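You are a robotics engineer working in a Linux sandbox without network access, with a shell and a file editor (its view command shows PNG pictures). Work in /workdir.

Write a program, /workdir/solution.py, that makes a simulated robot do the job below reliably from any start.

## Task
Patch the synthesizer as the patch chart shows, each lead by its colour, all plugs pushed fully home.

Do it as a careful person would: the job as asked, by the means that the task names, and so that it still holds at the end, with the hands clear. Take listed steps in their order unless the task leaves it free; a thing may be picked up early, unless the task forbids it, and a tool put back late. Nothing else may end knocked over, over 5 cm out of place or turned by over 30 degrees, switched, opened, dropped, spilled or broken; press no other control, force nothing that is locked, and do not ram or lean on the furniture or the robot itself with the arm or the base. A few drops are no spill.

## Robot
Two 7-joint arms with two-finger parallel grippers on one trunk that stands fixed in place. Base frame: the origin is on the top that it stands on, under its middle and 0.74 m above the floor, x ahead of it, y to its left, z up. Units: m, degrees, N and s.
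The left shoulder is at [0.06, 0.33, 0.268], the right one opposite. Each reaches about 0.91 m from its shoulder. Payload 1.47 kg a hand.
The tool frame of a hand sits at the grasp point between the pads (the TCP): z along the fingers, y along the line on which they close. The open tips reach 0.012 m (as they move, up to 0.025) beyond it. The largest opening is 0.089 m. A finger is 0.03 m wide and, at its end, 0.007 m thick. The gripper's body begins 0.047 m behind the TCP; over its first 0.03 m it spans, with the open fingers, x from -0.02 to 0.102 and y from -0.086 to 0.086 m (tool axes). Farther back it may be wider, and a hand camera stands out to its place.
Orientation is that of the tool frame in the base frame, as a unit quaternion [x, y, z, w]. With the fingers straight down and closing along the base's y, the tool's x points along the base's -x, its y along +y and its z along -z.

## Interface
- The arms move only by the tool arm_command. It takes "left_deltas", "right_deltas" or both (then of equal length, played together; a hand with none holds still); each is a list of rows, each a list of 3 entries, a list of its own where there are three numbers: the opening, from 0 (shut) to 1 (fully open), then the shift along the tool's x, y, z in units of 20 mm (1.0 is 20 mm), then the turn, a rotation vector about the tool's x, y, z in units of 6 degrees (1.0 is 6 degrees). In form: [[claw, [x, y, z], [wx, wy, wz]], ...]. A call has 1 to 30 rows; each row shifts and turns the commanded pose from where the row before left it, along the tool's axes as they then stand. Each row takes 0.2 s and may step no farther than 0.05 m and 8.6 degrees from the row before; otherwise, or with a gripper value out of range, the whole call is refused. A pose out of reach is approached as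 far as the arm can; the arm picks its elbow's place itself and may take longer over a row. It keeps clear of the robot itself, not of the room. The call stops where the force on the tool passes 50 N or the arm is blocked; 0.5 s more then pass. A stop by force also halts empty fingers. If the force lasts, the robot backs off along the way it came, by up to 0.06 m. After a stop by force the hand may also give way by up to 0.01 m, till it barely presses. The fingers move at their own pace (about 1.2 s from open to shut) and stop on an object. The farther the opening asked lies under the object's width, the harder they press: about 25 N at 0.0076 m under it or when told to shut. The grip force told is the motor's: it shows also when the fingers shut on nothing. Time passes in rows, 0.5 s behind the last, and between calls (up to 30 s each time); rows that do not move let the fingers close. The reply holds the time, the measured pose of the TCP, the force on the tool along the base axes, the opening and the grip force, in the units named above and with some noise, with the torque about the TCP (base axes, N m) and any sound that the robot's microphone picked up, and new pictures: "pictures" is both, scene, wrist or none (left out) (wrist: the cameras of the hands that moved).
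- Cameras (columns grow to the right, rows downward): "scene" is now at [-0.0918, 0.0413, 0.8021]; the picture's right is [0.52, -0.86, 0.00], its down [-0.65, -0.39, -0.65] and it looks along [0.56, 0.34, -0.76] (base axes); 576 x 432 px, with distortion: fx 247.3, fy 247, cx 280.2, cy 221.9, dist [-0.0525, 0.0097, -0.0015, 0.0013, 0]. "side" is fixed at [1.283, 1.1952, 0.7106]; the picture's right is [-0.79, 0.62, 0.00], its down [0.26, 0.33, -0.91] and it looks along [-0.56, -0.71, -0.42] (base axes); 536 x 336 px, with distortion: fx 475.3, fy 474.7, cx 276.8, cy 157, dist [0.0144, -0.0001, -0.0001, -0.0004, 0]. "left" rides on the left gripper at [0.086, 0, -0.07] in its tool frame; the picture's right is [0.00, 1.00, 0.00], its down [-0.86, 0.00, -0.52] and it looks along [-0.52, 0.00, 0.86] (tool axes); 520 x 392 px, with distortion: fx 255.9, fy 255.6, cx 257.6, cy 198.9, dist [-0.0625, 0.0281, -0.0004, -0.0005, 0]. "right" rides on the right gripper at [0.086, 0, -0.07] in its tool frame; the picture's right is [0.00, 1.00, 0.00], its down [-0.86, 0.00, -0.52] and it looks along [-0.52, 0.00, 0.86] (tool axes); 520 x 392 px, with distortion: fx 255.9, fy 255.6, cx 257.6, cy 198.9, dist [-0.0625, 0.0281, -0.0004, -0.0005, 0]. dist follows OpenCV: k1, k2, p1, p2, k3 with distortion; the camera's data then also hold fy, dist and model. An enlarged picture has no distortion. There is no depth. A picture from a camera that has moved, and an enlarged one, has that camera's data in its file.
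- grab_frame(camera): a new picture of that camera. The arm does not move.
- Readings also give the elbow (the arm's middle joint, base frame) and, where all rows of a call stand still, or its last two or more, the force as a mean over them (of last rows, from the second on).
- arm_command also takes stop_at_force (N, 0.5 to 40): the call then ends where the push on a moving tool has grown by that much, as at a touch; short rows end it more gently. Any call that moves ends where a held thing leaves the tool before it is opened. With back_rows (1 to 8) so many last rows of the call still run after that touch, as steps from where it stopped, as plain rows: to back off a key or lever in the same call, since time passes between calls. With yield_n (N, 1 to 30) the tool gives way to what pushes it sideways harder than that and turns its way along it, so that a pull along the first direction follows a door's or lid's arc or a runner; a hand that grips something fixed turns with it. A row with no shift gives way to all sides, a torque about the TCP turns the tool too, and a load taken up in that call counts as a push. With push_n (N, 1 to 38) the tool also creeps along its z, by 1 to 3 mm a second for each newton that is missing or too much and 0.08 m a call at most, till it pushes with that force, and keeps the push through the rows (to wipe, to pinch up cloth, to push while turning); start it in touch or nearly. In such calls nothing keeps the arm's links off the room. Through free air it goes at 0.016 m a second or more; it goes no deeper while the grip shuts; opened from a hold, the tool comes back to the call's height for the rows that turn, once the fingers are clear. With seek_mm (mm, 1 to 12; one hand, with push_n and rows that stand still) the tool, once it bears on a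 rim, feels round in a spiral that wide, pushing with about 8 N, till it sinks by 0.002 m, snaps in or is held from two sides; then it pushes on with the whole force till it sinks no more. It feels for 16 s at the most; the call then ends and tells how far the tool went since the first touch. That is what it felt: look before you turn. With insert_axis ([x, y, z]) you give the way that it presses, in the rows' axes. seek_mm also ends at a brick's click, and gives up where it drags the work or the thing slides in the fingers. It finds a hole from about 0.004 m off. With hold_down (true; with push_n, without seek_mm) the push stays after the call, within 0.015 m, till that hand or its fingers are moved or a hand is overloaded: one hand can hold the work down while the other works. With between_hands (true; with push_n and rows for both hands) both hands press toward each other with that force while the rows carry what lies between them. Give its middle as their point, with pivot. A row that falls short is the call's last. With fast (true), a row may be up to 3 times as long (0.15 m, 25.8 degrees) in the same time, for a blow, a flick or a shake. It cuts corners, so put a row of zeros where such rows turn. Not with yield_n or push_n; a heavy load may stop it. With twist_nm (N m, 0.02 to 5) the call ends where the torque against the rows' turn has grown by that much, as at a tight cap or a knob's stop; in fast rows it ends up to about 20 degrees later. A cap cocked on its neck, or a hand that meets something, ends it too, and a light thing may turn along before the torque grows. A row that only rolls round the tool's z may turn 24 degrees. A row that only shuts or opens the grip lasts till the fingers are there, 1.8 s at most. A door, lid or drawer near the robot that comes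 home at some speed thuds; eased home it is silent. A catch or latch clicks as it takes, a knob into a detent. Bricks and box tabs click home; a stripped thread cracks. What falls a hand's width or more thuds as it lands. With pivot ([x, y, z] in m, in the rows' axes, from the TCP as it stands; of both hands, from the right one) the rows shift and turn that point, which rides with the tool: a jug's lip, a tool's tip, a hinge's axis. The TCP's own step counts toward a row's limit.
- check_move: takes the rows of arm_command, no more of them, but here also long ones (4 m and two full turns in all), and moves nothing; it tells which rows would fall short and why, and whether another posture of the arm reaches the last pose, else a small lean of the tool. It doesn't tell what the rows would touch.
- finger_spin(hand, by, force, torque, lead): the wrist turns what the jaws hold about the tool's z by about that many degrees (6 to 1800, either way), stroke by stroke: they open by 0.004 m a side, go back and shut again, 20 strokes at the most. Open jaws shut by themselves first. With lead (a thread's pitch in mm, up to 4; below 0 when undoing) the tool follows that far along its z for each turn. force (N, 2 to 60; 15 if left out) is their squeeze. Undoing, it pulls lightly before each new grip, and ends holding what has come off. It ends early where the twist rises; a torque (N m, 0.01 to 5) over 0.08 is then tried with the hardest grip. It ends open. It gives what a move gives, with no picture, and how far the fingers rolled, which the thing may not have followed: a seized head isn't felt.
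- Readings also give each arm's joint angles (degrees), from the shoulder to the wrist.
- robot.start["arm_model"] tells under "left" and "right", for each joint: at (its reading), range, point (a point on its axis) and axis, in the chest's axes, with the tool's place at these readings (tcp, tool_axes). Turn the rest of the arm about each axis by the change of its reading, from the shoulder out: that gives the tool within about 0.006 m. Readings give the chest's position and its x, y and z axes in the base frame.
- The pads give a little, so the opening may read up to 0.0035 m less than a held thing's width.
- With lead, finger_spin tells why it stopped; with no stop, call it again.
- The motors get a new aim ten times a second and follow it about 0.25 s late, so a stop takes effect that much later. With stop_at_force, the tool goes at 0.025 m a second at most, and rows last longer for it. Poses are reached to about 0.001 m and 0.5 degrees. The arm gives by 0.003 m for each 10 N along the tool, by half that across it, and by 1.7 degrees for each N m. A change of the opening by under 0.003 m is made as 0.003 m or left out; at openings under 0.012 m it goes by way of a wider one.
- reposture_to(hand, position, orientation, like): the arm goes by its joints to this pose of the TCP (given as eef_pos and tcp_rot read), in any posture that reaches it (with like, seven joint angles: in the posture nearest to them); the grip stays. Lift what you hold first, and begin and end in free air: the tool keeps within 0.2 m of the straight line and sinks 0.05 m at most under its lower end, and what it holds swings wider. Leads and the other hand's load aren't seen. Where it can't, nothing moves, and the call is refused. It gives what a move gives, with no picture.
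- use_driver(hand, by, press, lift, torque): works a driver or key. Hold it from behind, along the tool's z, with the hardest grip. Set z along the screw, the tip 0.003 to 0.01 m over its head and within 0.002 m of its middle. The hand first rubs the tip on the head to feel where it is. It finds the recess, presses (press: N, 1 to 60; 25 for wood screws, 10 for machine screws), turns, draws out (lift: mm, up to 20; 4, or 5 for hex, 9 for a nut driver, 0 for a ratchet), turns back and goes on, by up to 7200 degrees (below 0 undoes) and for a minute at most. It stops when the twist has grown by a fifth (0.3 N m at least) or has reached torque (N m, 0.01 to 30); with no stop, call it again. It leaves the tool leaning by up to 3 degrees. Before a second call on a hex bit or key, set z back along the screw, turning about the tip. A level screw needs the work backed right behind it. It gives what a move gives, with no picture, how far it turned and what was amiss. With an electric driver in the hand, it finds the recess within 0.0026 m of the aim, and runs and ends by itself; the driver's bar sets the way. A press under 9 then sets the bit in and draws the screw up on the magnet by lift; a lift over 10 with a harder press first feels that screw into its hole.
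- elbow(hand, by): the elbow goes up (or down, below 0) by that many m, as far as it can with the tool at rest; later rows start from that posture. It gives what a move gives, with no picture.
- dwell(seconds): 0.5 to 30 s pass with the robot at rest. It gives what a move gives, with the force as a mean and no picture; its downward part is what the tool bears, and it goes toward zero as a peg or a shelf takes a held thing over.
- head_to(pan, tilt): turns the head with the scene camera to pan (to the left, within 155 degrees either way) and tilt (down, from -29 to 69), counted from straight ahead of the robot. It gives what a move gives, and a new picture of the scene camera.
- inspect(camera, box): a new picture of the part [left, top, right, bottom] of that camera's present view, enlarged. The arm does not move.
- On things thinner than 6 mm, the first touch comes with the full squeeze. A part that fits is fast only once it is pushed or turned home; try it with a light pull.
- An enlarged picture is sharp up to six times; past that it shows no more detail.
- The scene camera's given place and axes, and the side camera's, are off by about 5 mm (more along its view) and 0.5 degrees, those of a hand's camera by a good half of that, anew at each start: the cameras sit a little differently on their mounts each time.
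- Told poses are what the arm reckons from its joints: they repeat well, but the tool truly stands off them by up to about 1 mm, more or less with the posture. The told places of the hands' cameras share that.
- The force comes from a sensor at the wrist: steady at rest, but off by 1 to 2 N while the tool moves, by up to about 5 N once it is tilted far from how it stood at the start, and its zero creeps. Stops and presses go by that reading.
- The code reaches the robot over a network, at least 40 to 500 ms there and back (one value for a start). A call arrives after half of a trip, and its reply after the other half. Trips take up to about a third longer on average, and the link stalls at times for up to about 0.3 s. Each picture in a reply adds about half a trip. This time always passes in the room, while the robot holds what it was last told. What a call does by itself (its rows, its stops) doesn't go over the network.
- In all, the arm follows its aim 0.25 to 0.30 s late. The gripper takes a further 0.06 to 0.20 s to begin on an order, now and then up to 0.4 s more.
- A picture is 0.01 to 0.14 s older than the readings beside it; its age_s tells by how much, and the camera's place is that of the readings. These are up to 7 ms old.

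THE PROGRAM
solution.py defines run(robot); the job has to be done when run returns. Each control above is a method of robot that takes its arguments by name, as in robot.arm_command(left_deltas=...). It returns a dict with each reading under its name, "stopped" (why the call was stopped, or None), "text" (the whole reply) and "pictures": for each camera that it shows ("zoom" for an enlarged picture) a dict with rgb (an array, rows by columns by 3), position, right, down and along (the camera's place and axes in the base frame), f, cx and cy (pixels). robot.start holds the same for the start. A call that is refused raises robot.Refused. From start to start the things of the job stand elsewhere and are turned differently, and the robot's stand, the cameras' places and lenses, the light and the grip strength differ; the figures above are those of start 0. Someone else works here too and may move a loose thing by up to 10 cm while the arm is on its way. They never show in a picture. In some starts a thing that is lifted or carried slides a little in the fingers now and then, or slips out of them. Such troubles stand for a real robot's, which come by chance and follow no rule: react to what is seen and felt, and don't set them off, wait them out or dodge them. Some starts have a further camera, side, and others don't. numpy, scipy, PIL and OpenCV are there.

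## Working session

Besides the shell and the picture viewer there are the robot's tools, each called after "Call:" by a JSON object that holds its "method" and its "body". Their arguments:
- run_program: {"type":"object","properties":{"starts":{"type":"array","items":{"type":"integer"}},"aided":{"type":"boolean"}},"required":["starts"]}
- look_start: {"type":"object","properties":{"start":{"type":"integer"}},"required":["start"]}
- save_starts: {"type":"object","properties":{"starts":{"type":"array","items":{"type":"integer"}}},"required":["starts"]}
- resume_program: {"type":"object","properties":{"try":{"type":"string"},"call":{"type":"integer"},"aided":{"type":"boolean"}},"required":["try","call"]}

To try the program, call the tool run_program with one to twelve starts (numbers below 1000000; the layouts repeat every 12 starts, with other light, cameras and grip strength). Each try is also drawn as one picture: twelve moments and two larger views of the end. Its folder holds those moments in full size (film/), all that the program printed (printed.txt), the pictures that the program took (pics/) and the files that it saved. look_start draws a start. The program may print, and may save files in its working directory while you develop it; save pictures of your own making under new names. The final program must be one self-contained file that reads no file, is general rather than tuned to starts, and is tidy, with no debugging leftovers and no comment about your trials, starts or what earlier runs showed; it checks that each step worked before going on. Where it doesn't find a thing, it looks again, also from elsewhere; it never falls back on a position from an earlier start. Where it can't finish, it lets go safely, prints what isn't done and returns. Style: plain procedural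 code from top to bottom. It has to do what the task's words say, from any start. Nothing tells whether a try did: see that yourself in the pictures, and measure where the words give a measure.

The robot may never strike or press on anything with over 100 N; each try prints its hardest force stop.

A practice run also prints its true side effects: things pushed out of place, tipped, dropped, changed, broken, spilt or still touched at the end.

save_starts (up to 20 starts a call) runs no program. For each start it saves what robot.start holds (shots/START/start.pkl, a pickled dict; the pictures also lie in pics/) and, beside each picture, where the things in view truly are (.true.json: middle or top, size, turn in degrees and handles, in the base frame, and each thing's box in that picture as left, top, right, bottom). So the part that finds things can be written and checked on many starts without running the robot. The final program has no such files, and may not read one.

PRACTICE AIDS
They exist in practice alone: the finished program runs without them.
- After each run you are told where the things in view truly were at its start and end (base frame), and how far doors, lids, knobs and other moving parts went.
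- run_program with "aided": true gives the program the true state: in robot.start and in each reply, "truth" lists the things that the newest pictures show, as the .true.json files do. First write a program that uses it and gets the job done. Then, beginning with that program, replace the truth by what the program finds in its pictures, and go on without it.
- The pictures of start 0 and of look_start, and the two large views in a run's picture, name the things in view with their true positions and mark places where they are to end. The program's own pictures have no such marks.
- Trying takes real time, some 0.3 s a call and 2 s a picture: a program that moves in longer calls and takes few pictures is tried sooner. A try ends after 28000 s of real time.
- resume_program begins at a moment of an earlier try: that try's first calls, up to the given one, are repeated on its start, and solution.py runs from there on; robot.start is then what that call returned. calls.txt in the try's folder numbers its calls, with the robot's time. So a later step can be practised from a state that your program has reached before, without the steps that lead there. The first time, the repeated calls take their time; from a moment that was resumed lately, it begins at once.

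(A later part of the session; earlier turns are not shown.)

```bash
cd /workdir && cat src/c_move.py src/d_cam.py src/y_dev.py src/z_main.py
```

```text
# ---------------------------------------------------------------- moving

def call(control, **arguments):
    reply = getattr(S["robot"], control)(**arguments)
    if "left_eef_pos" in reply:
        S["now"] = reply
    trace(control, arguments, reply)  #DEV
    return reply


def pose(hand):
    return (np.array(S["now"][hand + "_eef_pos"]),
            Rotation.from_quat(S["now"][hand + "_tcp_rot"]).as_matrix())


def joints_now(hand):
    return np.array(S["now"][hand + "_joint angles"])


def force(hand):
    return np.array(S["now"][hand + "_contact_force"])


def torque(hand):
    return np.array(S["now"][hand + "_wrist_torque"])


def grip_width(hand):
    return S["now"][hand + "_grip_width"]


def row(hand, shift=STILL, spin=STILL):
    """One row from a shift in metres and a turn in degrees, both in the tool's axes."""
    return [S["claw"][hand], [float(v) / 0.02 for v in shift], [float(v) / 6.0 for v in spin]]


def play(hand, rows, **options):
    for first in range(0, len(rows), 30):
        reply = call("arm_command", **{hand + "_deltas": rows[first:first + 30]}, **options)
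        if reply["stopped"]:
            break
    return reply


def set_grip(hand, width):
    S["claw"][hand] = float(width) / FULL_OPENING
    return play(hand, [row(hand)])


def glide(hand, p, R=None, step=0.04, **options):
    """Move the tool along a straight line."""
    here, now = pose(hand)
    vector = np.zeros(3) if R is None else turn_between(now, R)
    count = int(1 + max(np.linalg.norm(p - here) / step, np.linalg.norm(vector) / 8.0))
    rows = []
    for _ in range(count):
        rows.append(row(hand, now.T @ (p - here) / count, vector / count))
        now = now @ turn(vector / count)
    return play(hand, rows, **options)


def line_up(hand, p, R):
    """Move to a pose close by and take out what is left of the error."""
    glide(hand, p, R, step=0.01)
    for _ in range(2):
        miss = pose(hand)[0] - p
        if np.linalg.norm(miss) > 0.0007:
            glide(hand, p + 0.35 * miss, R)


def rise(hand, height):
    here = pose(hand)[0]
    if here[2] < height - 0.005:
        glide(hand, np.array([here[0], here[1], height]))


def stride(hand, joints, halvings=3):
    """Go straight to a posture by the joints, in halves if the whole way is refused."""
    p, R = forward(hand, joints)[:2]
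    try:
        call("reposture_to", hand=hand, position=[float(v) for v in p],
             orientation=[float(v) for v in Rotation.from_matrix(R).as_quat()], like=[float(v) for v in joints])
    except S["robot"].Refused as refusal:
        log("REFUSED", halvings)  #DEV
        if not halvings:
            raise Setback(f"the {hand} arm finds no way: {refusal}")
        stride(hand, (joints_now(hand) + joints) / 2, halvings - 1)
        stride(hand, joints, halvings - 1)
    if np.linalg.norm(pose(hand)[0] - p) > 0.01:
        raise Setback(f"the {hand} arm did not get there")


def swing(hand, joints):
    """Go to a posture by a clear route; both ends have to be in free air."""
    stations = None if joints is None else route(hand, joints)
    if stations is None:
        raise Setback(f"a place is out of the {hand} arm's reach")
    for end in stations:
        start = joints_now(hand)
        count = int(1 + np.abs(end - start).max() / 70.0)
        for share in np.arange(1, count + 1) / count:
            stride(hand, start + (end - start) * share)


def go(hand, p, R):
    swing(hand, best_posture(hand, p, R))


def park(hand):
    joints = S["arms"][hand]["rest"]
    if np.abs(joints_now(hand) - joints).max() > 10.0:
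        rise(hand, 0.17)
        swing(hand, joints)


def park_both():
    """Park the arms, the one that is farther out on its own side first."""
    for hand in sorted(HANDS, key=lambda hand: -SIDE[hand] * pose(hand)[0][1]):
        park(hand)


def wake(robot):
    S.clear()
    S.update(robot=robot, now=robot.start, claw={hand: 1.0 for hand in HANDS}, home={}, unsure={}, tried=[],
             held=None, brace=None,
             offset={camera: np.zeros(3) for camera in HANDS + ("scene",)},
             arms={hand: load_arm(robot.start, hand) for hand in HANDS})
    for hand in HANDS:
        place = np.array([0.42, 0.46 * SIDE[hand], 0.30])
        S["arms"][hand]["rest"] = next(postures(hand, place, tool_down(0.0)))


# ---------------------------------------------------------------- cameras

def mounted(camera, view):
    """A view with its camera's place put right."""
    return dict(view, position=np.array(view["position"]) + optics(view)[2].T @ S["offset"][camera])


def photo(camera):
    return mounted(camera, call("grab_frame", camera=camera)["pictures"][camera])


def enlarged(camera, box):
    return mounted(camera, call("inspect", camera=camera, box=[int(v) for v in box])["pictures"]["zoom"])


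def close_up(camera, view, points, margin=10):
    """An enlarged picture of what a camera's present view shows round some places."""
    height, width = view["rgb"].shape[:2]
    pixels = project(view, np.array(points))
    low, high = pixels.min(axis=0) - margin, pixels.max(axis=0) + margin
    size = np.array([width, height]) * np.clip(((high - low) / [width, height]).max(), 1 / 6, 1)
    corner = np.clip((low + high - size) / 2, 0, [width, height] - size)
    return enlarged(camera, np.r_[corner, corner + size])


def from_tool(view, p, R):
    """A view with its camera given in a tool's frame."""
    return dict(view, position=(view["position"] - p) @ R, **{name: view[name] @ R for name in ("right", "down", "along")})


def optics(view):
    matrix = np.array([[view["f"], 0, view["cx"]], [0, view.get("fy", view["f"]), view["cy"]], [0, 0, 1.0]])
    axes = np.array([view["right"], view["down"], view["along"]], float)
    return matrix, np.array(view.get("dist", np.zeros(5)), float), axes


def project(view, points):
    """The pixels of places; those behind or far beside the camera fall outside the picture."""
    matrix, (k1, k2, p1, p2, k3), axes = optics(view)
    seen = (points - view["position"]) @ axes.T
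    depth = np.maximum(seen[..., 2], 1e-4)
    x, y = np.clip(seen[..., 0] / depth, -2, 2), np.clip(seen[..., 1] / depth, -2, 2)
    r = x * x + y * y
    gain = 1 + r * (k1 + r * (k2 + r * k3))
    u = x * gain + 2 * p1 * x * y + p2 * (r + 2 * x * x)
    v = y * gain + p1 * (r + 2 * y * y) + 2 * p2 * x * y
    return np.stack([u * matrix[0, 0] + matrix[0, 2], v * matrix[1, 1] + matrix[1, 2]], axis=-1)


def rays(view, pixels):
    matrix, dist, axes = optics(view)
    flat = cv2.undistortPoints(np.array(pixels, float).reshape(-1, 1, 2), matrix, dist).reshape(-1, 2)
    ways = np.c_[flat, np.ones(len(flat))] @ axes
    return ways / np.linalg.norm(ways, axis=1, keepdims=True)


def at_height(view, pixels, height):
    ways = rays(view, pixels)
    return view["position"] + ways * ((height - view["position"][2]) / ways[:, 2:])


def sample(view, image, points, outside=0):
    """The values of an image of a view at a two-dimensional array of places."""
    pixels = project(view, points).astype(np.float32)
    return cv2.remap(image, pixels[..., 0], pixels[..., 1], cv2.INTER_LINEAR,
                     borderMode=cv2.BORDER_CONSTANT, borderValue=outside)


def grid(origin, across, along, us, vs):
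    return origin + np.asarray(us)[None, :, None] * across + np.asarray(vs)[:, None, None] * along


def grey(view):
    return cv2.cvtColor(view["rgb"], cv2.COLOR_RGB2GRAY).astype(np.float32)


def morph(image, how, width, height=None):
    if height is None:
        return cv2.morphologyEx(image, how, cv2.getStructuringElement(cv2.MORPH_ELLIPSE, (width, width)))
    return cv2.morphologyEx(image, how, np.ones((height, width), np.uint8))


def outlines(mask):
    found = cv2.findContours(mask.astype(np.uint8), cv2.RETR_EXTERNAL, cv2.CHAIN_APPROX_NONE)[0]
    return sorted(found, key=cv2.contourArea, reverse=True)


def log(*a):  #DEV
    with open("log.txt", "a") as f:  #DEV
        print("%6.1f" % S["now"]["time"], *[np.round(v, 4).tolist() if isinstance(v, (np.ndarray, float)) else v for v in a], file=f)  #DEV
def trace(control, arguments, reply):  #DEV
    S["calls"] = S.get("calls", 0) + 1  #DEV
    S["shots"] = S.get("shots", 0) + len(reply.get("pictures", {}))  #DEV
    notes = [l for l in reply.get("text", "").split("\n") if not l.startswith(("left_", "right_", "chest", "head pan", "time", "hardest", "taken")) and "joints allow" not in l]  #DEV
    if reply.get("truth") and "panel" in S and control == "grab_frame":  #DEV
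        with open("truth.txt", "a") as f:  #DEV
            print(S["calls"], [(t["name"].split()[0], *t["centre"]) for t in reply["truth"] if "plug" in t["name"]], file=f)  #DEV
    hand = arguments.get("hand") or ("left" if "left_deltas" in arguments else "right" if "right_deltas" in arguments else None)  #DEV
    if hand:  #DEV
        log("   #%d" % S["calls"], control[:3], hand[0].upper(), reply[hand + "_eef_pos"], [int(v) for v in reply[hand + "_joint angles"]], "F", reply[hand + "_contact_force"], reply[hand + "_grip_width"], reply["stopped"] or "", notes or "")  #DEV
    elif control != "check_move":  #DEV
        log("   #%d" % S["calls"], control, arguments.get("camera", ""), "pic", S["shots"] - 1)  #DEV
# ---------------------------------------------------------------- the job

def prepare():
    park_both()
    learn_chart()
    for hand in HANDS:
        learn_camera(hand)
    learn_panel()


def place_next_plug():
    loose = survey()
    colour = next_lead(loose)
    plugs = loose[colour]
    if all(tries(plug) > 1 for plug in plugs):
        plugs = search(colour)
    if not plugs:
        raise Setback(f"no {colour} plug is in sight")
    job = choose_job(plugs)
    hand, plug = job["hand"], job["plug"]
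    log("JOB", colour, hand, job["jack"], job["grip"], bend(plug, plugs), plug["centre"], job["way"] and from_panel(forward(hand, job["way"][0])[0]))  #DEV
    S["tried"].append((colour, hand, plug["centre"]))
    pick_up(hand, plug, job["grip"])
    if job["way"]:
        hang_and_lay(hand, job["way"])
    else:
        carry(hand, np.r_[pose(hand)[0][:2], CARRY_HEIGHT], stop_at_force=7.0)
    patch(hand, job["jack"])
    S["tried"].pop()


def inspect_all():
    """Look at every plug once more and note those that are not in place."""
    for jack in sorted(S["home"]):
        hand = hover_over(jack)[0]
        set_grip(hand, GRIP_OPENING)
        proud = stands_out(hand, jack)
        if proud is None or proud > 0.003:
            S["unsure"].setdefault(jack, 0)


def free_hands():
    """Let go of everything safely and move both arms out of the way."""
    if S["held"]:
        hand = S["held"]["hand"]
        if holds_plug(hand) and S["held"]["jack"] is None:
            if from_panel(held_tip())[1] < 0.015 and pose(hand)[0][2] < 0.1 and abs(from_panel(held_tip())[1]) < 0.03:
                glide(hand, pose(hand)[0] + (0.02 + depth()) * level(S["panel"][1]), step=0.005)
            put_down(hand, pose(hand)[0])
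        else:
            let_go(hand)
    if S["brace"]:
        unbrace()
    park_both()


def attempt(step, *arguments):
    """Carry out a step; after a setback, get the hands free again. Whether the step worked."""
    try:
        step(*arguments)
        return True
    except (Setback, S["robot"].Refused) as setback:
        log("SETBACK", setback)  #DEV
    for _ in range(2):
        try:
            free_hands()
            break
        except (Setback, S["robot"].Refused):
            if S["held"]:
                let_go(S["held"]["hand"])
    return False


def run(robot):
    wake(robot)
    if not any(attempt(prepare) for _ in range(2)):
        print("Not done: no lead is patched.")
        return
    inspected = False
    for _ in range(22):
        doubtful = [jack for jack, presses in S["unsure"].items() if presses < 3]
        if doubtful:
            attempt(press_again, doubtful[0])
        elif any(open_jacks(colour) for colour in COLOURS):
            attempt(place_next_plug)
            inspected = False
        elif not inspected:
            inspected = attempt(inspect_all)
        else:
            break
    attempt(free_hands)
    photo("scene")  #DEV
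    faults = [f"no {colour} plug is in jack {jack + 1}" for colour in COLOURS for jack in open_jacks(colour)]
    faults += [f"the plug in jack {jack + 1} may not be fully home" for jack in S["unsure"]]
    print("Not done: " + "; ".join(faults) + "." if faults else "All leads are patched and every plug is home.")
```

```bash
cd /workdir && cat src/j_handle.py
```

```text
# ---------------------------------------------------------------- handling plugs

def sight(hand, plug, within):
    """The plug as the hand's camera shows it now, and an enlarged view of it."""
    view = photo(hand)
    found = [other for other in plugs_in(view, plug["colour"], plug["centre"][2]) if is_loose(other, view)]
    found = [other for other in found if np.linalg.norm(other["centre"] - plug["centre"]) < within]
    if not found:
        raise Setback(f"the {plug['colour']} plug is not where it was seen")
    plug = min(found, key=lambda other: np.linalg.norm(other["centre"] - plug["centre"]))
    return plug, close_up(hand, view, [plug["centre"] + way * 0.035 for way in map(level, range(0, 360, 90))])


def cable_beside(view, plug):
    """Whether a cable lies where the fingertips will go."""
    side = unit(np.cross(UP, plug["axis"]))
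    across = np.r_[np.arange(-0.023, -0.0105, 0.001), np.arange(0.011, 0.0235, 0.001)]
    places = grid(plug["centre"] - 0.004 * UP, plug["axis"], side, np.arange(-0.012, 0.022, 0.001), across)
    return sum((sample(view, purity(view, colour), places, -1) > 0.03).sum() for colour in COLOURS) > 15


def aim_at(hand, plug, grip):
    """Hover over a plug and measure it from two places."""
    for _ in range(3):
        swing(hand, grip_posture(hand, plug, grip))
        set_grip(hand, GRIP_OPENING)
        guess = plug
        plug, far = sight(hand, guess, 0.025)
        if plug["axis"] @ guess["axis"] > 0.93:
            break
    p, R = grip_pose(plug, grip)
    glide(hand, p - 0.05 * R[:, 2], R)
    plug, near = sight(hand, plug, 0.015)
    plug = fit_plug(plug, [far, near], (1.0, 0.01, 5.0, 6.0))
    crowded = cable_beside(near, plug)
    log("aim", plug["centre"], heading(plug["axis"]), "pitch", np.degrees(plug["axis"][2]), plug["match"], "crowded" * bool(crowded))  #DEV
    ground = min(LYING_HEIGHTS, key=lambda height: abs(height + 0.001 - plug["centre"][2]))
    if plug["centre"][2] < ground + 0.005:
        plug = dict(plug, axis=level(heading(plug["axis"])))
        for _ in range(2):
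            height = ground + max(BARREL_ENDS[1] * abs(plug["axis"][2]), -PIN_TIP * plug["axis"][2] - 0.0038)
            plug["centre"] = at_height(near, project(near, plug["centre"]), height)[0]
            plug = fit_plug(plug, [near], (1.0, 0.00005, 5.0, 4.0))
        log("rest", plug["centre"], heading(plug["axis"]), "pitch", np.degrees(plug["axis"][2]), plug["match"])  #DEV
    if plug["match"] < 0.6:
        raise Setback(f"the {plug['colour']} plug is not seen clearly")
    return dict(plug, crowded=crowded)


def holds_plug(hand):
    return 0.012 < grip_width(hand) < 0.0155


def look_at_held(hand):
    """Measure how the plug sits in the fingers."""
    held = S["held"]
    if not holds_plug(hand):
        raise Setback(f"the {held['colour']} plug is not in the fingers")
    view = from_tool(enlarged(hand, [170, 205, 346, 337]), *pose(hand))
    S["held"] = fit_plug(held, [view], (0.00001, 0.0002, 0.01, 2.0), sides=False)
    log("held", S["held"]["centre"] * 1e3, np.degrees(S["held"]["axis"][2]), S["held"]["match"], np.abs(S["held"]["misses"]).max() * 1e3, "was", held["centre"] * 1e3, np.degrees(held["axis"][2]))  #DEV


def sits_well():
    """Whether the held plug is clearly seen to stand out far enough, and straight enough, to be pushed home."""
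    centre, axis = S["held"]["centre"], S["held"]["axis"]
    corner = np.array([-FINGER_CORNER[0], 0.0, FINGER_TIP if axis[2] < 0 else -0.01])
    return (S["held"]["match"] > 0.6 and -0.2 < axis[2] < 0.3 and 0.008 < centre[2] < 0.0255
            and 0.001 < (corner - centre) @ axis - COLLAR < 0.016)


def take(hand, plug, p, R):
    """Come down on a plug, shut the fingers and see how it sits; what lies close beside it is shouldered aside."""
    line_up(hand, p - 0.025 * R[:, 2], R)
    for _ in range(4):
        glide(hand, p, R, step=0.004, stop_at_force=4.0)
        if np.linalg.norm(pose(hand)[0] - p) < 0.004 or "jack" in plug:
            break
        log("SHOULDER", (pose(hand)[0] - p) * 1e3, force(hand))  #DEV
        set_grip(hand, 0.042)
        glide(hand, pose(hand)[0] - 0.006 * R[:, 2], R)
        set_grip(hand, RELEASE_OPENING)
    if np.linalg.norm(pose(hand)[0] - p) > 0.004:
        raise Setback(f"the fingers do not get down to the {plug['colour']} plug")
    set_grip(hand, 0.0)
    p, R = pose(hand)
    S["held"] = {"hand": hand, "colour": plug["colour"], "jack": plug.get("jack"),
                 "centre": (plug["centre"] - p) @ R * [1.0, 0.0, 1.0], "axis": unit(plug["axis"] @ R * [1.0, 0.0, 1.0])}
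    look_at_held(hand)


def pick_up(hand, plug, grip):
    plug = aim_at(hand, plug, grip)
    p, R = grip_pose(plug, grip)
    if plug["crowded"]:
        set_grip(hand, RELEASE_OPENING)
    take(hand, plug, p, R)


def carry(hand, p, R=None, **options):
    """Move with a plug in the fingers, which must not catch anywhere or be lost."""
    if glide(hand, p, R, **options)["stopped"] or not holds_plug(hand):
        raise Setback(f"the {S['held']['colour']} lead has caught or slipped")


def bring(hand, joints):
    """Take the held plug to a posture; along a line and feeling for any pull on its cable, if the arm can."""
    p, R = forward(hand, joints)[:2]
    straight = follow(hand, joints_now(hand), p, R)
    if straight is not None and way_clearance(hand, joints_now(hand), straight, 0.0, 0.0) > 0.008:
        carry(hand, p, R, stop_at_force=6.0)
    swing(hand, joints)


def hang_and_lay(hand, way):
    """Lift the whole lead by the held plug, and let it down along a way, so that the other plug comes to lie."""
    start, end = pose(hand)[0], forward(hand, way[0])[0]
    carry(hand, np.r_[start[:2], 0.22], stop_at_force=7.0)
    places = [np.r_[start[:2], 0.46]] + [np.array([end[0], start[1], 0.48])] * int(from_panel(start)[1] < 0.03)
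    for joints in [leaning_posture(hand, place, S["panel"][1]) for place in places] + way[:1]:
        swing(hand, joints)
        if not holds_plug(hand):
            raise Setback(f"the {S['held']['colour']} lead has slipped")
    call("dwell", seconds=2.0)
    for joints in way[1:]:
        carry(hand, *forward(hand, joints)[:2], step=0.02)


def put_down(hand, near):
    """Lay the held plug on a clear part of the table near a place, or else where the hand is, and let go."""
    yaw, colour = S["panel"][1], S["held"]["colour"]
    steps = np.arange(-0.12, 0.121, 0.02)
    places = grid(near * [1.0, 1.0, 0.0] + 0.03 * UP, level(yaw + 90.0), level(yaw), steps, steps).reshape(-1, 3)
    places = [place for place in places if 0.09 < from_panel(place)[1] < 0.16]
    for place in sorted(places, key=lambda place: clutter(place, colour) + 4.0 * np.linalg.norm(place - near))[:12]:
        p, R = level_pose(place + PIN_TIP * level(yaw), yaw)
        joints = best_posture(hand, np.r_[p[:2], CARRY_HEIGHT], R, (p, R))
        if joints is not None:
            rise(hand, 0.14)
            bring(hand, joints)
            break
    p = pose(hand)[0]
    glide(hand, np.r_[p[:2], LYING_HEIGHTS[0] + GRIP_DEPTH], step=0.006, stop_at_force=3.0)
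    let_go(hand)


def let_go(hand):
    set_grip(hand, max(RELEASE_OPENING, grip_width(hand) + 0.005))
    S["held"] = None
    p, R = pose(hand)
    glide(hand, p - 0.03 * R[:, 2], step=0.01)


# ---------------------------------------------------------------- putting plugs in

def held_tip():
    p, R = pose(S["held"]["hand"])
    return p + R @ (S["held"]["centre"] + PIN_TIP * S["held"]["axis"])


def depth():
    """How far the held plug's pin has gone past the mouths of the jacks."""
    return -from_panel(held_tip())[1]


def new_track(hand, p, R):
    """A line for a hand to go in on, and what it feels there with no load on it."""
    return {"hand": hand, "p": p, "R": R, "force": force(hand), "torque": torque(hand), "push": 0.0, "snapped": False}


def nudge(track, inward):
    """Step the held plug toward the panel: on its track at first, and as the jack leads it once it is in one.

    A hand that braces the case presses back nearly as hard as the plug is pushed.
    """
    hand, out = track["hand"], level(S["panel"][1])
    p, R = pose(hand)
    load = force(hand) - track["force"]
    shift, spin = 0.6 * (track["p"] - p) + 0.00012 * load, 0.8 * turn_between(R, track["R"])
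    if depth() > 0.004:
        arm = p - (held_tip() + 0.5 * depth() * out)
        twist = torque(hand) - track["torque"] + np.cross(arm, load)
        twist = np.clip(twist - (twist @ out) * out, -0.4, 0.4)
        shift, spin = 0.00014 * load + np.cross(np.radians(2.5 * twist), arm), 2.5 * twist @ R
        strain = np.linalg.norm(np.cross(load, out)) / 4.0 + np.linalg.norm(twist) / 0.3
        inward *= np.clip(1.6 - strain, 0.2, 1.0) if inward > 0 else 1.0
        log("twist", twist, strain)  #DEV
    rows = {hand + "_deltas": [row(hand, (shift - (shift @ out + inward) * out) @ R, spin)]}
    if S["brace"]:
        other = OTHER[hand]
        lack = max(track["push"] + 2500.0 * inward - 4.0, 0.5) - (S["brace"]["force"] - force(other)) @ out
        rows[other + "_deltas"] = [row(other, np.clip(0.0003 * lack, -0.003, 0.002) * out @ pose(other)[1])]
    reply = call("arm_command", **rows)
    track["push"] = (force(hand) - track["force"]) @ out
    track["snapped"] |= "snap" in reply["text"]
    log("push", depth() * 1e3, track["push"], (from_panel(pose(hand)[0]) - from_panel(track["p"]))[::2] * 1e3, (force(hand) - track["force"])[1:], (S["brace"]["force"] - force(OTHER[hand])) @ out if S["brace"] else 0.0, turn_between(track["R"], pose(hand)[1]))  #DEV
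    if reply["stopped"]:
        raise Setback("a hand was stopped while the plug went in")


def find_hole(hand, jack, roll):
    """Bring the held plug down before its jack and feel its tip into the hole."""
    sight_panel(hand)
    carry(hand, *jack_pose(jack, roll, 0.014), stop_at_force=5.0)
    for higher in (0.0, 0.003, -0.003):
        if jack not in jack_sightings(sight_panel(hand), S["panel"]):
            raise Setback(f"jack {jack + 1} is not seen")
        look_at_held(hand)
        if not sits_well():
            raise Setback("the plug has slid in the fingers")
        p, R = jack_pose(jack, roll, 0.008)
        p, out = p + higher * UP, level(S["panel"][1])
        glide(hand, p, R, step=0.01)
        track = new_track(hand, p, R)
        for _ in range(20):
            if track["push"] < 3.5 and depth() < 0.006:
                nudge(track, 0.001 if abs(depth()) < 0.003 else 0.002)
        log("HOLE", jack, hand, roll, higher, "depth", depth() * 1e3, track["push"], (from_panel(pose(hand)[0]) - from_panel(p))[::2] * 1e3)  #DEV
        if depth() < 0.005:
            play(hand, [row(hand)] * 3, push_n=6.0, seek_mm=4.0, insert_axis=[float(v) for v in -out @ R])
            log("SEEK", jack, "depth", depth() * 1e3, (from_panel(pose(hand)[0]) - from_panel(p))[::2] * 1e3, turn_between(R, pose(hand)[1]), force(hand) - track["force"])  #DEV
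        if depth() > 0.0055:
            return track
        glide(hand, pose(hand)[0] + (0.014 + depth()) * out, R, step=0.005)
    raise Setback(f"the plug does not enter jack {jack + 1}")


def brace(hand, jack):
    """Set a hand's shut fingers against the back of the case, behind a jack."""
    found = brace_posture(hand, jack)
    if found is None:
        raise Setback("the back of the case is out of reach")
    p, R, joints = found
    set_grip(hand, 0.0)
    swing(hand, joints)
    glide(hand, p + 0.04 * UP, R)
    S["brace"] = {"hand": hand, "force": force(hand)}
    if glide(hand, p, R, step=0.01, stop_at_force=6.0)["stopped"]:
        raise Setback("the bracing hand has met something")
    touched = glide(hand, p + 0.025 * level(S["panel"][1]), step=0.003, stop_at_force=4.0)["stopped"]
    log("BRACE", jack * PITCH, from_panel(pose(hand)[0]), force(hand))  #DEV
    if not touched:
        raise Setback("the back of the case is not felt")


def unbrace():
    hand, S["brace"] = S["brace"]["hand"], None
    glide(hand, pose(hand)[0] - 0.008 * level(S["panel"][1]))
    rise(hand, 0.19)


def push_home(track, jack):
    """Brace the case, push the plug in till it snaps home, take the load off, let go and look."""
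    hand, pin = track["hand"], COLLAR - PIN_TIP
    brace(OTHER[hand], jack)
    for _ in range(60):
        snapped = track["snapped"]
        nudge(track, 0.002 if track["push"] < 5.0 else 0.0012)
        if snapped or track["push"] > 36.0 or depth() > pin + 0.005:
            break
    log("PUSHED", track["snapped"], (pin - depth()) * 1e3, track["push"])  #DEV
    for _ in range(8):
        if track["push"] > 3.0:
            nudge(track, -0.00022 * track["push"])
    let_go(hand)
    unbrace()
    glide(hand, pose(hand)[0] + 0.035 * UP + 0.02 * level(S["panel"][1]))
    proud = stands_out(hand, jack)
    if track["snapped"] and (proud is None or proud < 0.003) or S["unsure"][jack] and proud is not None and proud < 0.002:
        del S["unsure"][jack]


def stands_out(hand, jack):
    """How far the plug in a jack stands out beyond its seat, as a hand's camera above it shows; or None."""
    view = sight_panel(hand)
    barrel, out = on_panel(jack * PITCH, -COLLAR, JACK_HEIGHT), level(S["panel"][1])
    view = close_up(hand, view, [barrel - 0.02 * out, barrel + 0.05 * out], 15)
    fits = [fit_plug({"colour": S["home"][jack], "centre": barrel + more * out, "axis": out}, [view],
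                     (1.0, 0.00005, 5.0, 0.1)) for more in (0.0, 0.007, 0.014, 0.021)]
    plug = max(fits, key=lambda plug: plug["match"])
    log("SEAT", jack, (from_panel(plug["centre"]) - from_panel(barrel)) * 1e3, plug["match"])  #DEV
    return float((plug["centre"] - barrel) @ out) if plug["match"] > 0.6 else None


def patch(hand, jack):
    """Take the held plug to its jack and push it home."""
    reach = jack_posture(hand, jack)
    if reach is None or not sits_well():
        return put_down(hand, on_panel(jack * PITCH, 0.12, 0.0))
    bring(hand, reach[1])
    track = find_hole(hand, jack, reach[0])
    S["held"]["jack"], S["home"][jack], S["unsure"][jack] = jack, S["held"]["colour"], 0
    push_home(track, jack)


def hover_over(jack):
    """Bring a hand above a jack, the other one being out of the way; which hand it is and its roll."""
    for hand in sorted(HANDS, key=lambda hand: -SIDE[hand] * on_panel(jack * PITCH, 0.0, 0.0)[1]):
        park(OTHER[hand])
        reach = jack_posture(hand, jack)
        if reach is not None:
            swing(hand, reach[1])
            return hand, reach[0]
    raise Setback(f"jack {jack + 1} is out of reach")


def press_again(jack):
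    """Take a new grip on a plug that may not be home and push it again; if it has come out, it counts as loose."""
    S["unsure"][jack] += 1
    hand, roll = hover_over(jack)
    set_grip(hand, GRIP_OPENING)
    proud = stands_out(hand, jack)
    if proud is None:
        colour = S["home"].pop(jack)
        if jack in jack_sightings(photo(hand), S["panel"]):
            del S["unsure"][jack]
        else:
            S["home"][jack] = colour
        raise Setback(f"the plug in jack {jack + 1} is not seen")
    out = level(S["panel"][1])
    set_grip(hand, RELEASE_OPENING)
    take(hand, {"colour": S["home"][jack], "jack": jack, "axis": out,
                "centre": on_panel(jack * PITCH, proud - COLLAR, JACK_HEIGHT)},
         *jack_pose(jack, roll, proud - COLLAR + PIN_TIP))
    push_home(new_track(hand, *pose(hand)), jack)
```

```bash
cd /workdir && cat src/g_plugs.py src/h_survey.py
```

```text
# ---------------------------------------------------------------- finding plugs

def camera_offset(view, p, R):
    """How far a hand's camera sits off its told place, in its own axes, from the open fingers' tips; or None."""
    cell = 0.00015
    wide, inner, depth = FINGER_CORNER
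    across, along = np.meshgrid(np.arange(-40, 71) * cell, np.arange(-55, 26) * cell)
    finger = np.float32((along > 0) | (across > FINGER_THICKNESS) | (across < 0.54 * along))
    steps = np.arange(-150, 151) * cell
    image = np.minimum(grey(view), 0.6 * np.percentile(grey(view), 70))
    matrix, target = np.zeros((3, 3)), np.zeros(3)
    for side in (1.0, -1.0):
        corner = p + R @ [wide, side * inner, depth]
        places = grid(corner, side * R[:, 1], R[:, 2], steps, steps)
        _, likeness, _, (column, line) = cv2.minMaxLoc(
            cv2.matchTemplate(sample(view, image, places), finger, cv2.TM_CCOEFF_NORMED))
        log("finger", likeness)  #DEV
        if likeness < 0.74:
            return None
        way = unit(places[line + 55, column + 40] - view["position"])
        matrix += np.eye(3) - np.outer(way, way)
        target += (np.eye(3) - np.outer(way, way)) @ corner
    offset = optics(view)[2] @ (np.linalg.solve(matrix, target) - view["position"])
    return offset if np.linalg.norm(offset) < 0.015 else None


def colour_edges(view, centre, axis, sides):
    """Places round a plug where its colour ends as seen from a camera, and the way out of the colour at each."""
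    toward = view["position"] - centre
    side = unit(np.cross(axis, toward))
    near = np.cross(side, axis)
    arc = np.array([near * np.cos(angle) + side * np.sin(angle) for angle in np.linspace(-0.6, 0.6, 5)])
    behind = toward @ axis > 0
    length = np.linspace(-0.009, 0.009, 7)[:, None] * axis
    parts = [(arc * BARREL_RADIUS + axis * BARREL_ENDS[0], -axis),
             (arc * (SLEEVE_RADII[0] if behind else BARREL_RADIUS) + axis * BARREL_ENDS[1], axis),
             (arc[1:4] * (CABLE_RADIUS if behind else SLEEVE_RADII[1]) + axis * SLEEVE_END, -axis)]
    if sides:
        parts += [(length + side * BARREL_RADIUS, side), (length - side * BARREL_RADIUS, -side)]
    return (centre + np.vstack([places for places, _ in parts]),
            np.vstack([np.tile(way, (len(places), 1)) for places, way in parts]))


def trace_edges(view, colour, places, ways, reach):
    """The pixels where the colour falls off fastest near a plug's edges, their directions and that fall."""
    steps = np.linspace(-reach, reach, 41)
    size = np.linalg.norm(places[0] - view["position"]) / view["f"]
    profiles = sample(view, richness(view, colour), places[:, None] + ways[:, None] * steps[:, None], np.nan)
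    blur = max(size, 0.0002) / (steps[1] - steps[0])
    falls = np.nan_to_num(-gaussian_filter1d(profiles, blur, axis=1, order=1, mode="nearest")) * blur
    peaks = np.maximum(falls - 0.7 * falls.max(axis=1, keepdims=True), 0) + 1e-9
    peaks *= np.abs(steps - steps[falls.argmax(axis=1)][:, None]) <= 2 * blur * (steps[1] - steps[0])
    found = places + ways * (peaks @ steps / peaks.sum(axis=1))[:, None]
    pixels = project(view, found)
    outward = project(view, found + 0.001 * ways) - pixels
    return pixels, outward * size / (np.linalg.norm(outward, axis=1, keepdims=True) + 1e-9), falls.max(axis=1)


def fit_plug(plug, views, doubts, sides=True):
    """A plug's place and direction from its edges; the doubts are those of its given y, z, yaw and pitch."""
    def axis_of(guess):
        return level(guess[3]) * np.cos(np.radians(guess[4])) + UP * np.sin(np.radians(guess[4]))

    def misses(guess):
        drawn = [project(view, colour_edges(view, guess[:3], axis_of(guess), sides)[0]) for view in views]
        return ((np.vstack(drawn) - pixels) * ways).sum(axis=1)

    def cost(guess):
        return np.r_[misses(guess) * clear / grain, (guess - first)[1:] / doubts]

    first = fitted = np.r_[plug["centre"], heading(plug["axis"]), np.degrees(np.arcsin(plug["axis"][2]))]
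    grain = max(0.0002, 0.3 * np.linalg.norm(plug["centre"] - views[0]["position"]) / views[0]["f"])
    for reach in (0.005, 0.003, 0.0015):
        traced = [trace_edges(view, plug["colour"], *colour_edges(view, fitted[:3], axis_of(fitted), sides),
                              reach + grain) for view in views]
        pixels, ways, falls = [np.concatenate(part) for part in zip(*traced)]
        clear = falls > 1.5
        fitted = least_squares(cost, fitted, loss="soft_l1" if reach > 0.002 else "cauchy", max_nfev=12,
                               x_scale=[0.001, 0.001, 0.001, 3.0, 3.0]).x
    return dict(plug, centre=fitted[:3], axis=axis_of(fitted),
                misses=misses(fitted) * clear,  #DEV
                match=float(np.mean(clear & (np.abs(misses(fitted)) < 3 * grain))))


def plug_pattern(view, pure, centre, axes):
    """For each direction, how well a view shows a black sleeve and a cable that way and a bare pin the other."""
    def along(image, distances, aside=0.0):
        sides = np.cross(UP, axes)[:, None] * aside
        return sample(view, image, centre + axes[:, None] * np.array(distances)[:, None] + sides, np.nan)

    beside = np.fmax(*[along(view["value"], [0.019], aside)[:, 0] for aside in (-0.009, 0.009)])
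    sleeve = along(view["value"], [0.017, 0.019, 0.021]).min(axis=1) / (beside + 1.0)
    pin = along(view["saturation"], [-0.021, -0.026, -0.031, -0.036]).mean(axis=1)
    cable = np.max([along(pure, [0.028, 0.032], aside).max(axis=1) for aside in (-0.002, 0.0, 0.002)], axis=0)
    barrel = along(pure, [-0.008, 0.008]).min(axis=1)
    return np.nan_to_num(np.clip((0.9 - sleeve) / 0.45, 0, 1) + 0.5 * np.clip((0.55 - pin) / 0.25, 0, 1)
                         + 0.5 * np.clip(1.0 + cable / 0.12, 0, 1) + 0.5 * np.clip(1.0 + barrel / 0.12, 0, 1))


def behind_chart(view, place):
    corner, across, slope = S["chart"]
    a, b, share = np.linalg.solve(np.c_[across, slope, view["position"] - place], view["position"] - corner)
    return -0.03 < a < 1.03 and -0.03 < b < 1.03 and 0 < share < 1.1


def barrel_places(view, mask, height):
    """Places where a barrel's middle may be; a patch as large as two plugs that touch gives several."""
    places = []
    for core in patches(view, morph(np.uint8(mask), cv2.MORPH_CLOSE, 3), height, 0.0042, 0.017):
        places.append(core.mean(axis=0))
        cells = np.unique(np.round(core[:, :2] / 0.003), axis=0) * 0.003
        if 30 < len(cells) < 110:
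            places += list(np.c_[cells, np.full(len(cells), height)])
    return places


def plugs_in(view, colour, height):
    """The plugs of a colour that a view shows, if they lie at about that height; the clearest first."""
    pure = purity(view, colour)
    axes = np.array([level(yaw) for yaw in range(0, 360, 5)])
    rough = []
    for margin in (-0.05, 0.0, 0.05, 0.11):
        for centre in barrel_places(view, pure > margin, height):
            pattern = plug_pattern(view, pure, centre, axes)
            pattern = (pattern + np.roll(pattern, 1) + np.roll(pattern, -1)) / 3
            if pattern.max() > 1.8 and not behind_chart(view, centre):
                near = (pattern > pattern.max() - 0.15) & (axes @ axes[pattern.argmax()] > 0.8)
                rough.append({"colour": colour, "centre": centre, "axis": unit(axes[near].sum(axis=0)),
                              "likeness": pattern.max()})
    found = [fit_plug(plug, [view], (1.0, 0.0002, 5.0, 1.0)) for plug in distinct(rough)]
    found = [dict(plug, likeness=plug["likeness"] + plug["match"]) for plug in found]
    return distinct([plug for plug in found if plug["likeness"] > 2.7])


def distinct(plugs):
    """The clearest sighting of each plug."""
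    kept = []
    for plug in sorted(plugs, key=lambda plug: -plug["likeness"]):
        if all(np.linalg.norm(plug["centre"] - other["centre"]) > 0.011 for other in kept):
            kept.append(plug)
    return kept


# ---------------------------------------------------------------- looking round

def look_from(hand, place, yaw):
    swing(hand, leaning_posture(hand, np.array(place, float), yaw))
    return photo(hand)


def find_synthesizer(scene):
    return find_case(close_up("scene", scene, [[x, y, 0.0] for x in (0.3, 0.7) for y in (-0.4, 0.45)]))


def learn_chart():
    """Read the chart with a hand's camera, from other places if need be."""
    for hand, aside, tilt in (("left", 0.14, 22.0), ("right", 0.14, 22.0), ("left", 0.10, 28.0), ("right", 0.18, 16.0)):
        go(hand, (0.364, aside * SIDE[hand], 0.447), tool_down(0.0, tilt))
        view = photo(hand)
        dots = np.array([place for _, place in chart_dots(view)])
        reading = None
        if len(dots) > 3:
            _, middle, along = best_line(dots, 0.004)
            reading = read_chart(close_up(hand, view, [middle + 0.26 * along, middle - 0.26 * along]))
        park(hand)
        if reading:
            S["jacks"], S["chart"] = reading
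            return
    raise Setback("the chart could not be read")


def learn_camera(hand):
    """Find how a hand's camera sits from its open fingers, held over the bare table."""
    set_grip(hand, FULL_OPENING)
    for x, y in ((0.64, 0.36), (0.60, 0.48), (0.52, 0.60)):
        go(hand, (x, y * SIDE[hand], 0.16), tool_down(0.0))
        offset = camera_offset(enlarged(hand, [90, 135, 430, 391]), *pose(hand))
        log("offset", hand, offset)  #DEV
        if offset is not None:
            S["offset"][hand] = S["offset"][hand] + offset
            return


def learn_panel():
    """Find the synthesizer from afar, then its jacks from close by, and set the scene camera right by them."""
    for pan, tilt in ((0.0, 58.0), (8.0, 54.0), (-8.0, 62.0)):
        park_both()
        scene = call("head_to", pan=pan, tilt=tilt)["pictures"]["scene"]
        rough = find_synthesizer(scene)
        if rough is None:
            continue
        for hand in HANDS:
            view = look_from(hand, on_panel(0.22 + 0.1 * SIDE[hand], 0.12, 0.2, rough), rough[1])
            park(hand)
            for out in (0.0, 0.012, -0.012, 0.024, -0.024):
                panel = fit_panel(view, (on_panel(0.0, out, 0.0, rough), rough[1]), 0.02, 5)
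                if panel is not None:
                    set_panel(fit_panel(view, panel, 0.02, 5) or panel)
                    shift = (row_ends(S["panel"]) - row_ends(rough)).mean(axis=0)
                    S["offset"]["scene"] = optics(scene)[2] @ np.r_[shift, 0.0]
                    S["case"] = rough[0] + np.r_[shift, 0.0], rough[1]
                    return
    raise Setback("the synthesizer's jacks were not found")


def set_panel(panel, doubt=0.002):
    S["panel"], S["doubt"] = (panel[0] * [1.0, 1.0, 0.0], panel[1]), doubt


def sight_panel(hand):
    """A view from a hand near the panel; the empty jacks in it tell anew where the panel is."""
    view = photo(hand)
    panel = fit_panel(view, S["panel"], S["doubt"])
    if panel is not None:
        set_panel(panel)
    return view


def follow_case(scene):
    """Notice if the synthesizer has been moved."""
    case = find_synthesizer(scene)
    if case is not None:
        if np.abs(row_ends(case) - row_ends(S["case"])).max() > 0.007:
            log("SYNTH MOVED", case, S["case"])  #DEV
            set_panel(case, 0.006)
        S["case"] = case


def note_clutter(views):
    """The places in front of the panel where each colour lies."""
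    along, out = level(S["panel"][1] + 90.0), level(S["panel"][1])
    places = grid(on_panel(0.0, 0.0, MAT_HEIGHT + 0.003), along, out,
                  np.arange(-0.12, 0.56, 0.002), np.arange(0.03, 0.22, 0.002))
    S["clutter"] = {colour: places[np.any([sample(view, purity(view, colour), places, -1) > 0 for view in views], axis=0)]
                    for colour in COLOURS}


def clutter(place, colour):
    """How much of the other leads lies round a place; a loose cable under it counts about one, a patched one three."""
    return sum(np.exp(-((places - place)[:, :2] ** 2).sum(axis=1) / 0.032 ** 2).sum() / (58.0 if open_jacks(name) else 19.0)
               for name, places in S["clutter"].items() if name != colour)


def is_loose(plug, view):
    """Whether a sighting lies on the table, and neither in a jack nor on the case."""
    way = unit(plug["centre"] - view["position"])
    for jack, colour in S["home"].items():
        barrel = on_panel(jack * PITCH, -COLLAR, JACK_HEIGHT)
        if colour == plug["colour"] and np.linalg.norm(np.cross(barrel - view["position"], way)) < 0.016:
            return False
    along, out, _ = from_panel(plug["centre"])
    x, y, _ = plug["centre"]
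    return 0.1 < x < 0.74 and abs(y) < 0.8 and not (-0.04 < along < JACKS * PITCH and -CASE_DEPTH < out < 0.0)


def loose_plugs(views, colour):
    return distinct([plug for view in views for plug in plugs_in(view, colour, np.mean(LYING_HEIGHTS))
                     if is_loose(plug, view)])[:len(open_jacks(colour))]


def open_jacks(colour):
    return [jack for jack in S["jacks"][colour] if jack not in S["home"]]


def survey():
    """With both arms out of the way, the loose plugs of each lead that is not patched yet."""
    park_both()
    scene = photo("scene")
    follow_case(scene)
    views = [close_up("scene", scene, [on_panel(along, out, 0.02) for along in span for out in (0.0, 0.24)])
             for span in ((-0.1, 0.25), (0.2, 0.55))]
    note_clutter(views)
    views += [photo(hand) for hand in HANDS]
    loose = {colour: loose_plugs(views, colour) for colour in COLOURS if open_jacks(colour)}
    for colour, plugs in loose.items():  #DEV
        log("loose", colour, [(*np.round(from_panel(p["centre"])[:2], 3).tolist(), round(wrap(heading(p["axis"]) - S["panel"][1])), round(float(p["likeness"]), 1)) for p in plugs])  #DEV
    return loose


def search(colour):
    """Look for a lead's loose plugs with the hands' cameras, all over the table."""
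    found = []
    for x, y, z, yaw in ((0.56, 0.08, 0.2, 0.0), (0.56, 0.24, 0.2, 0.0), (0.56, 0.42, 0.28, 0.0), (0.45, 0.6, 0.32, 60.0),
                         (0.33, 0.55, 0.3, 90.0), (0.4, 0.18, 0.3, 60.0)):
        for hand in HANDS:
            joints = leaning_posture(hand, np.array([x, y * SIDE[hand], z]), yaw * SIDE[hand])
            if joints is not None:
                swing(hand, joints)
                found = distinct(found + loose_plugs([photo(hand)], colour))
                park(hand)
            if any(plug["likeness"] > 3.1 and not tries(plug) for plug in found):
                return found
    return found
```

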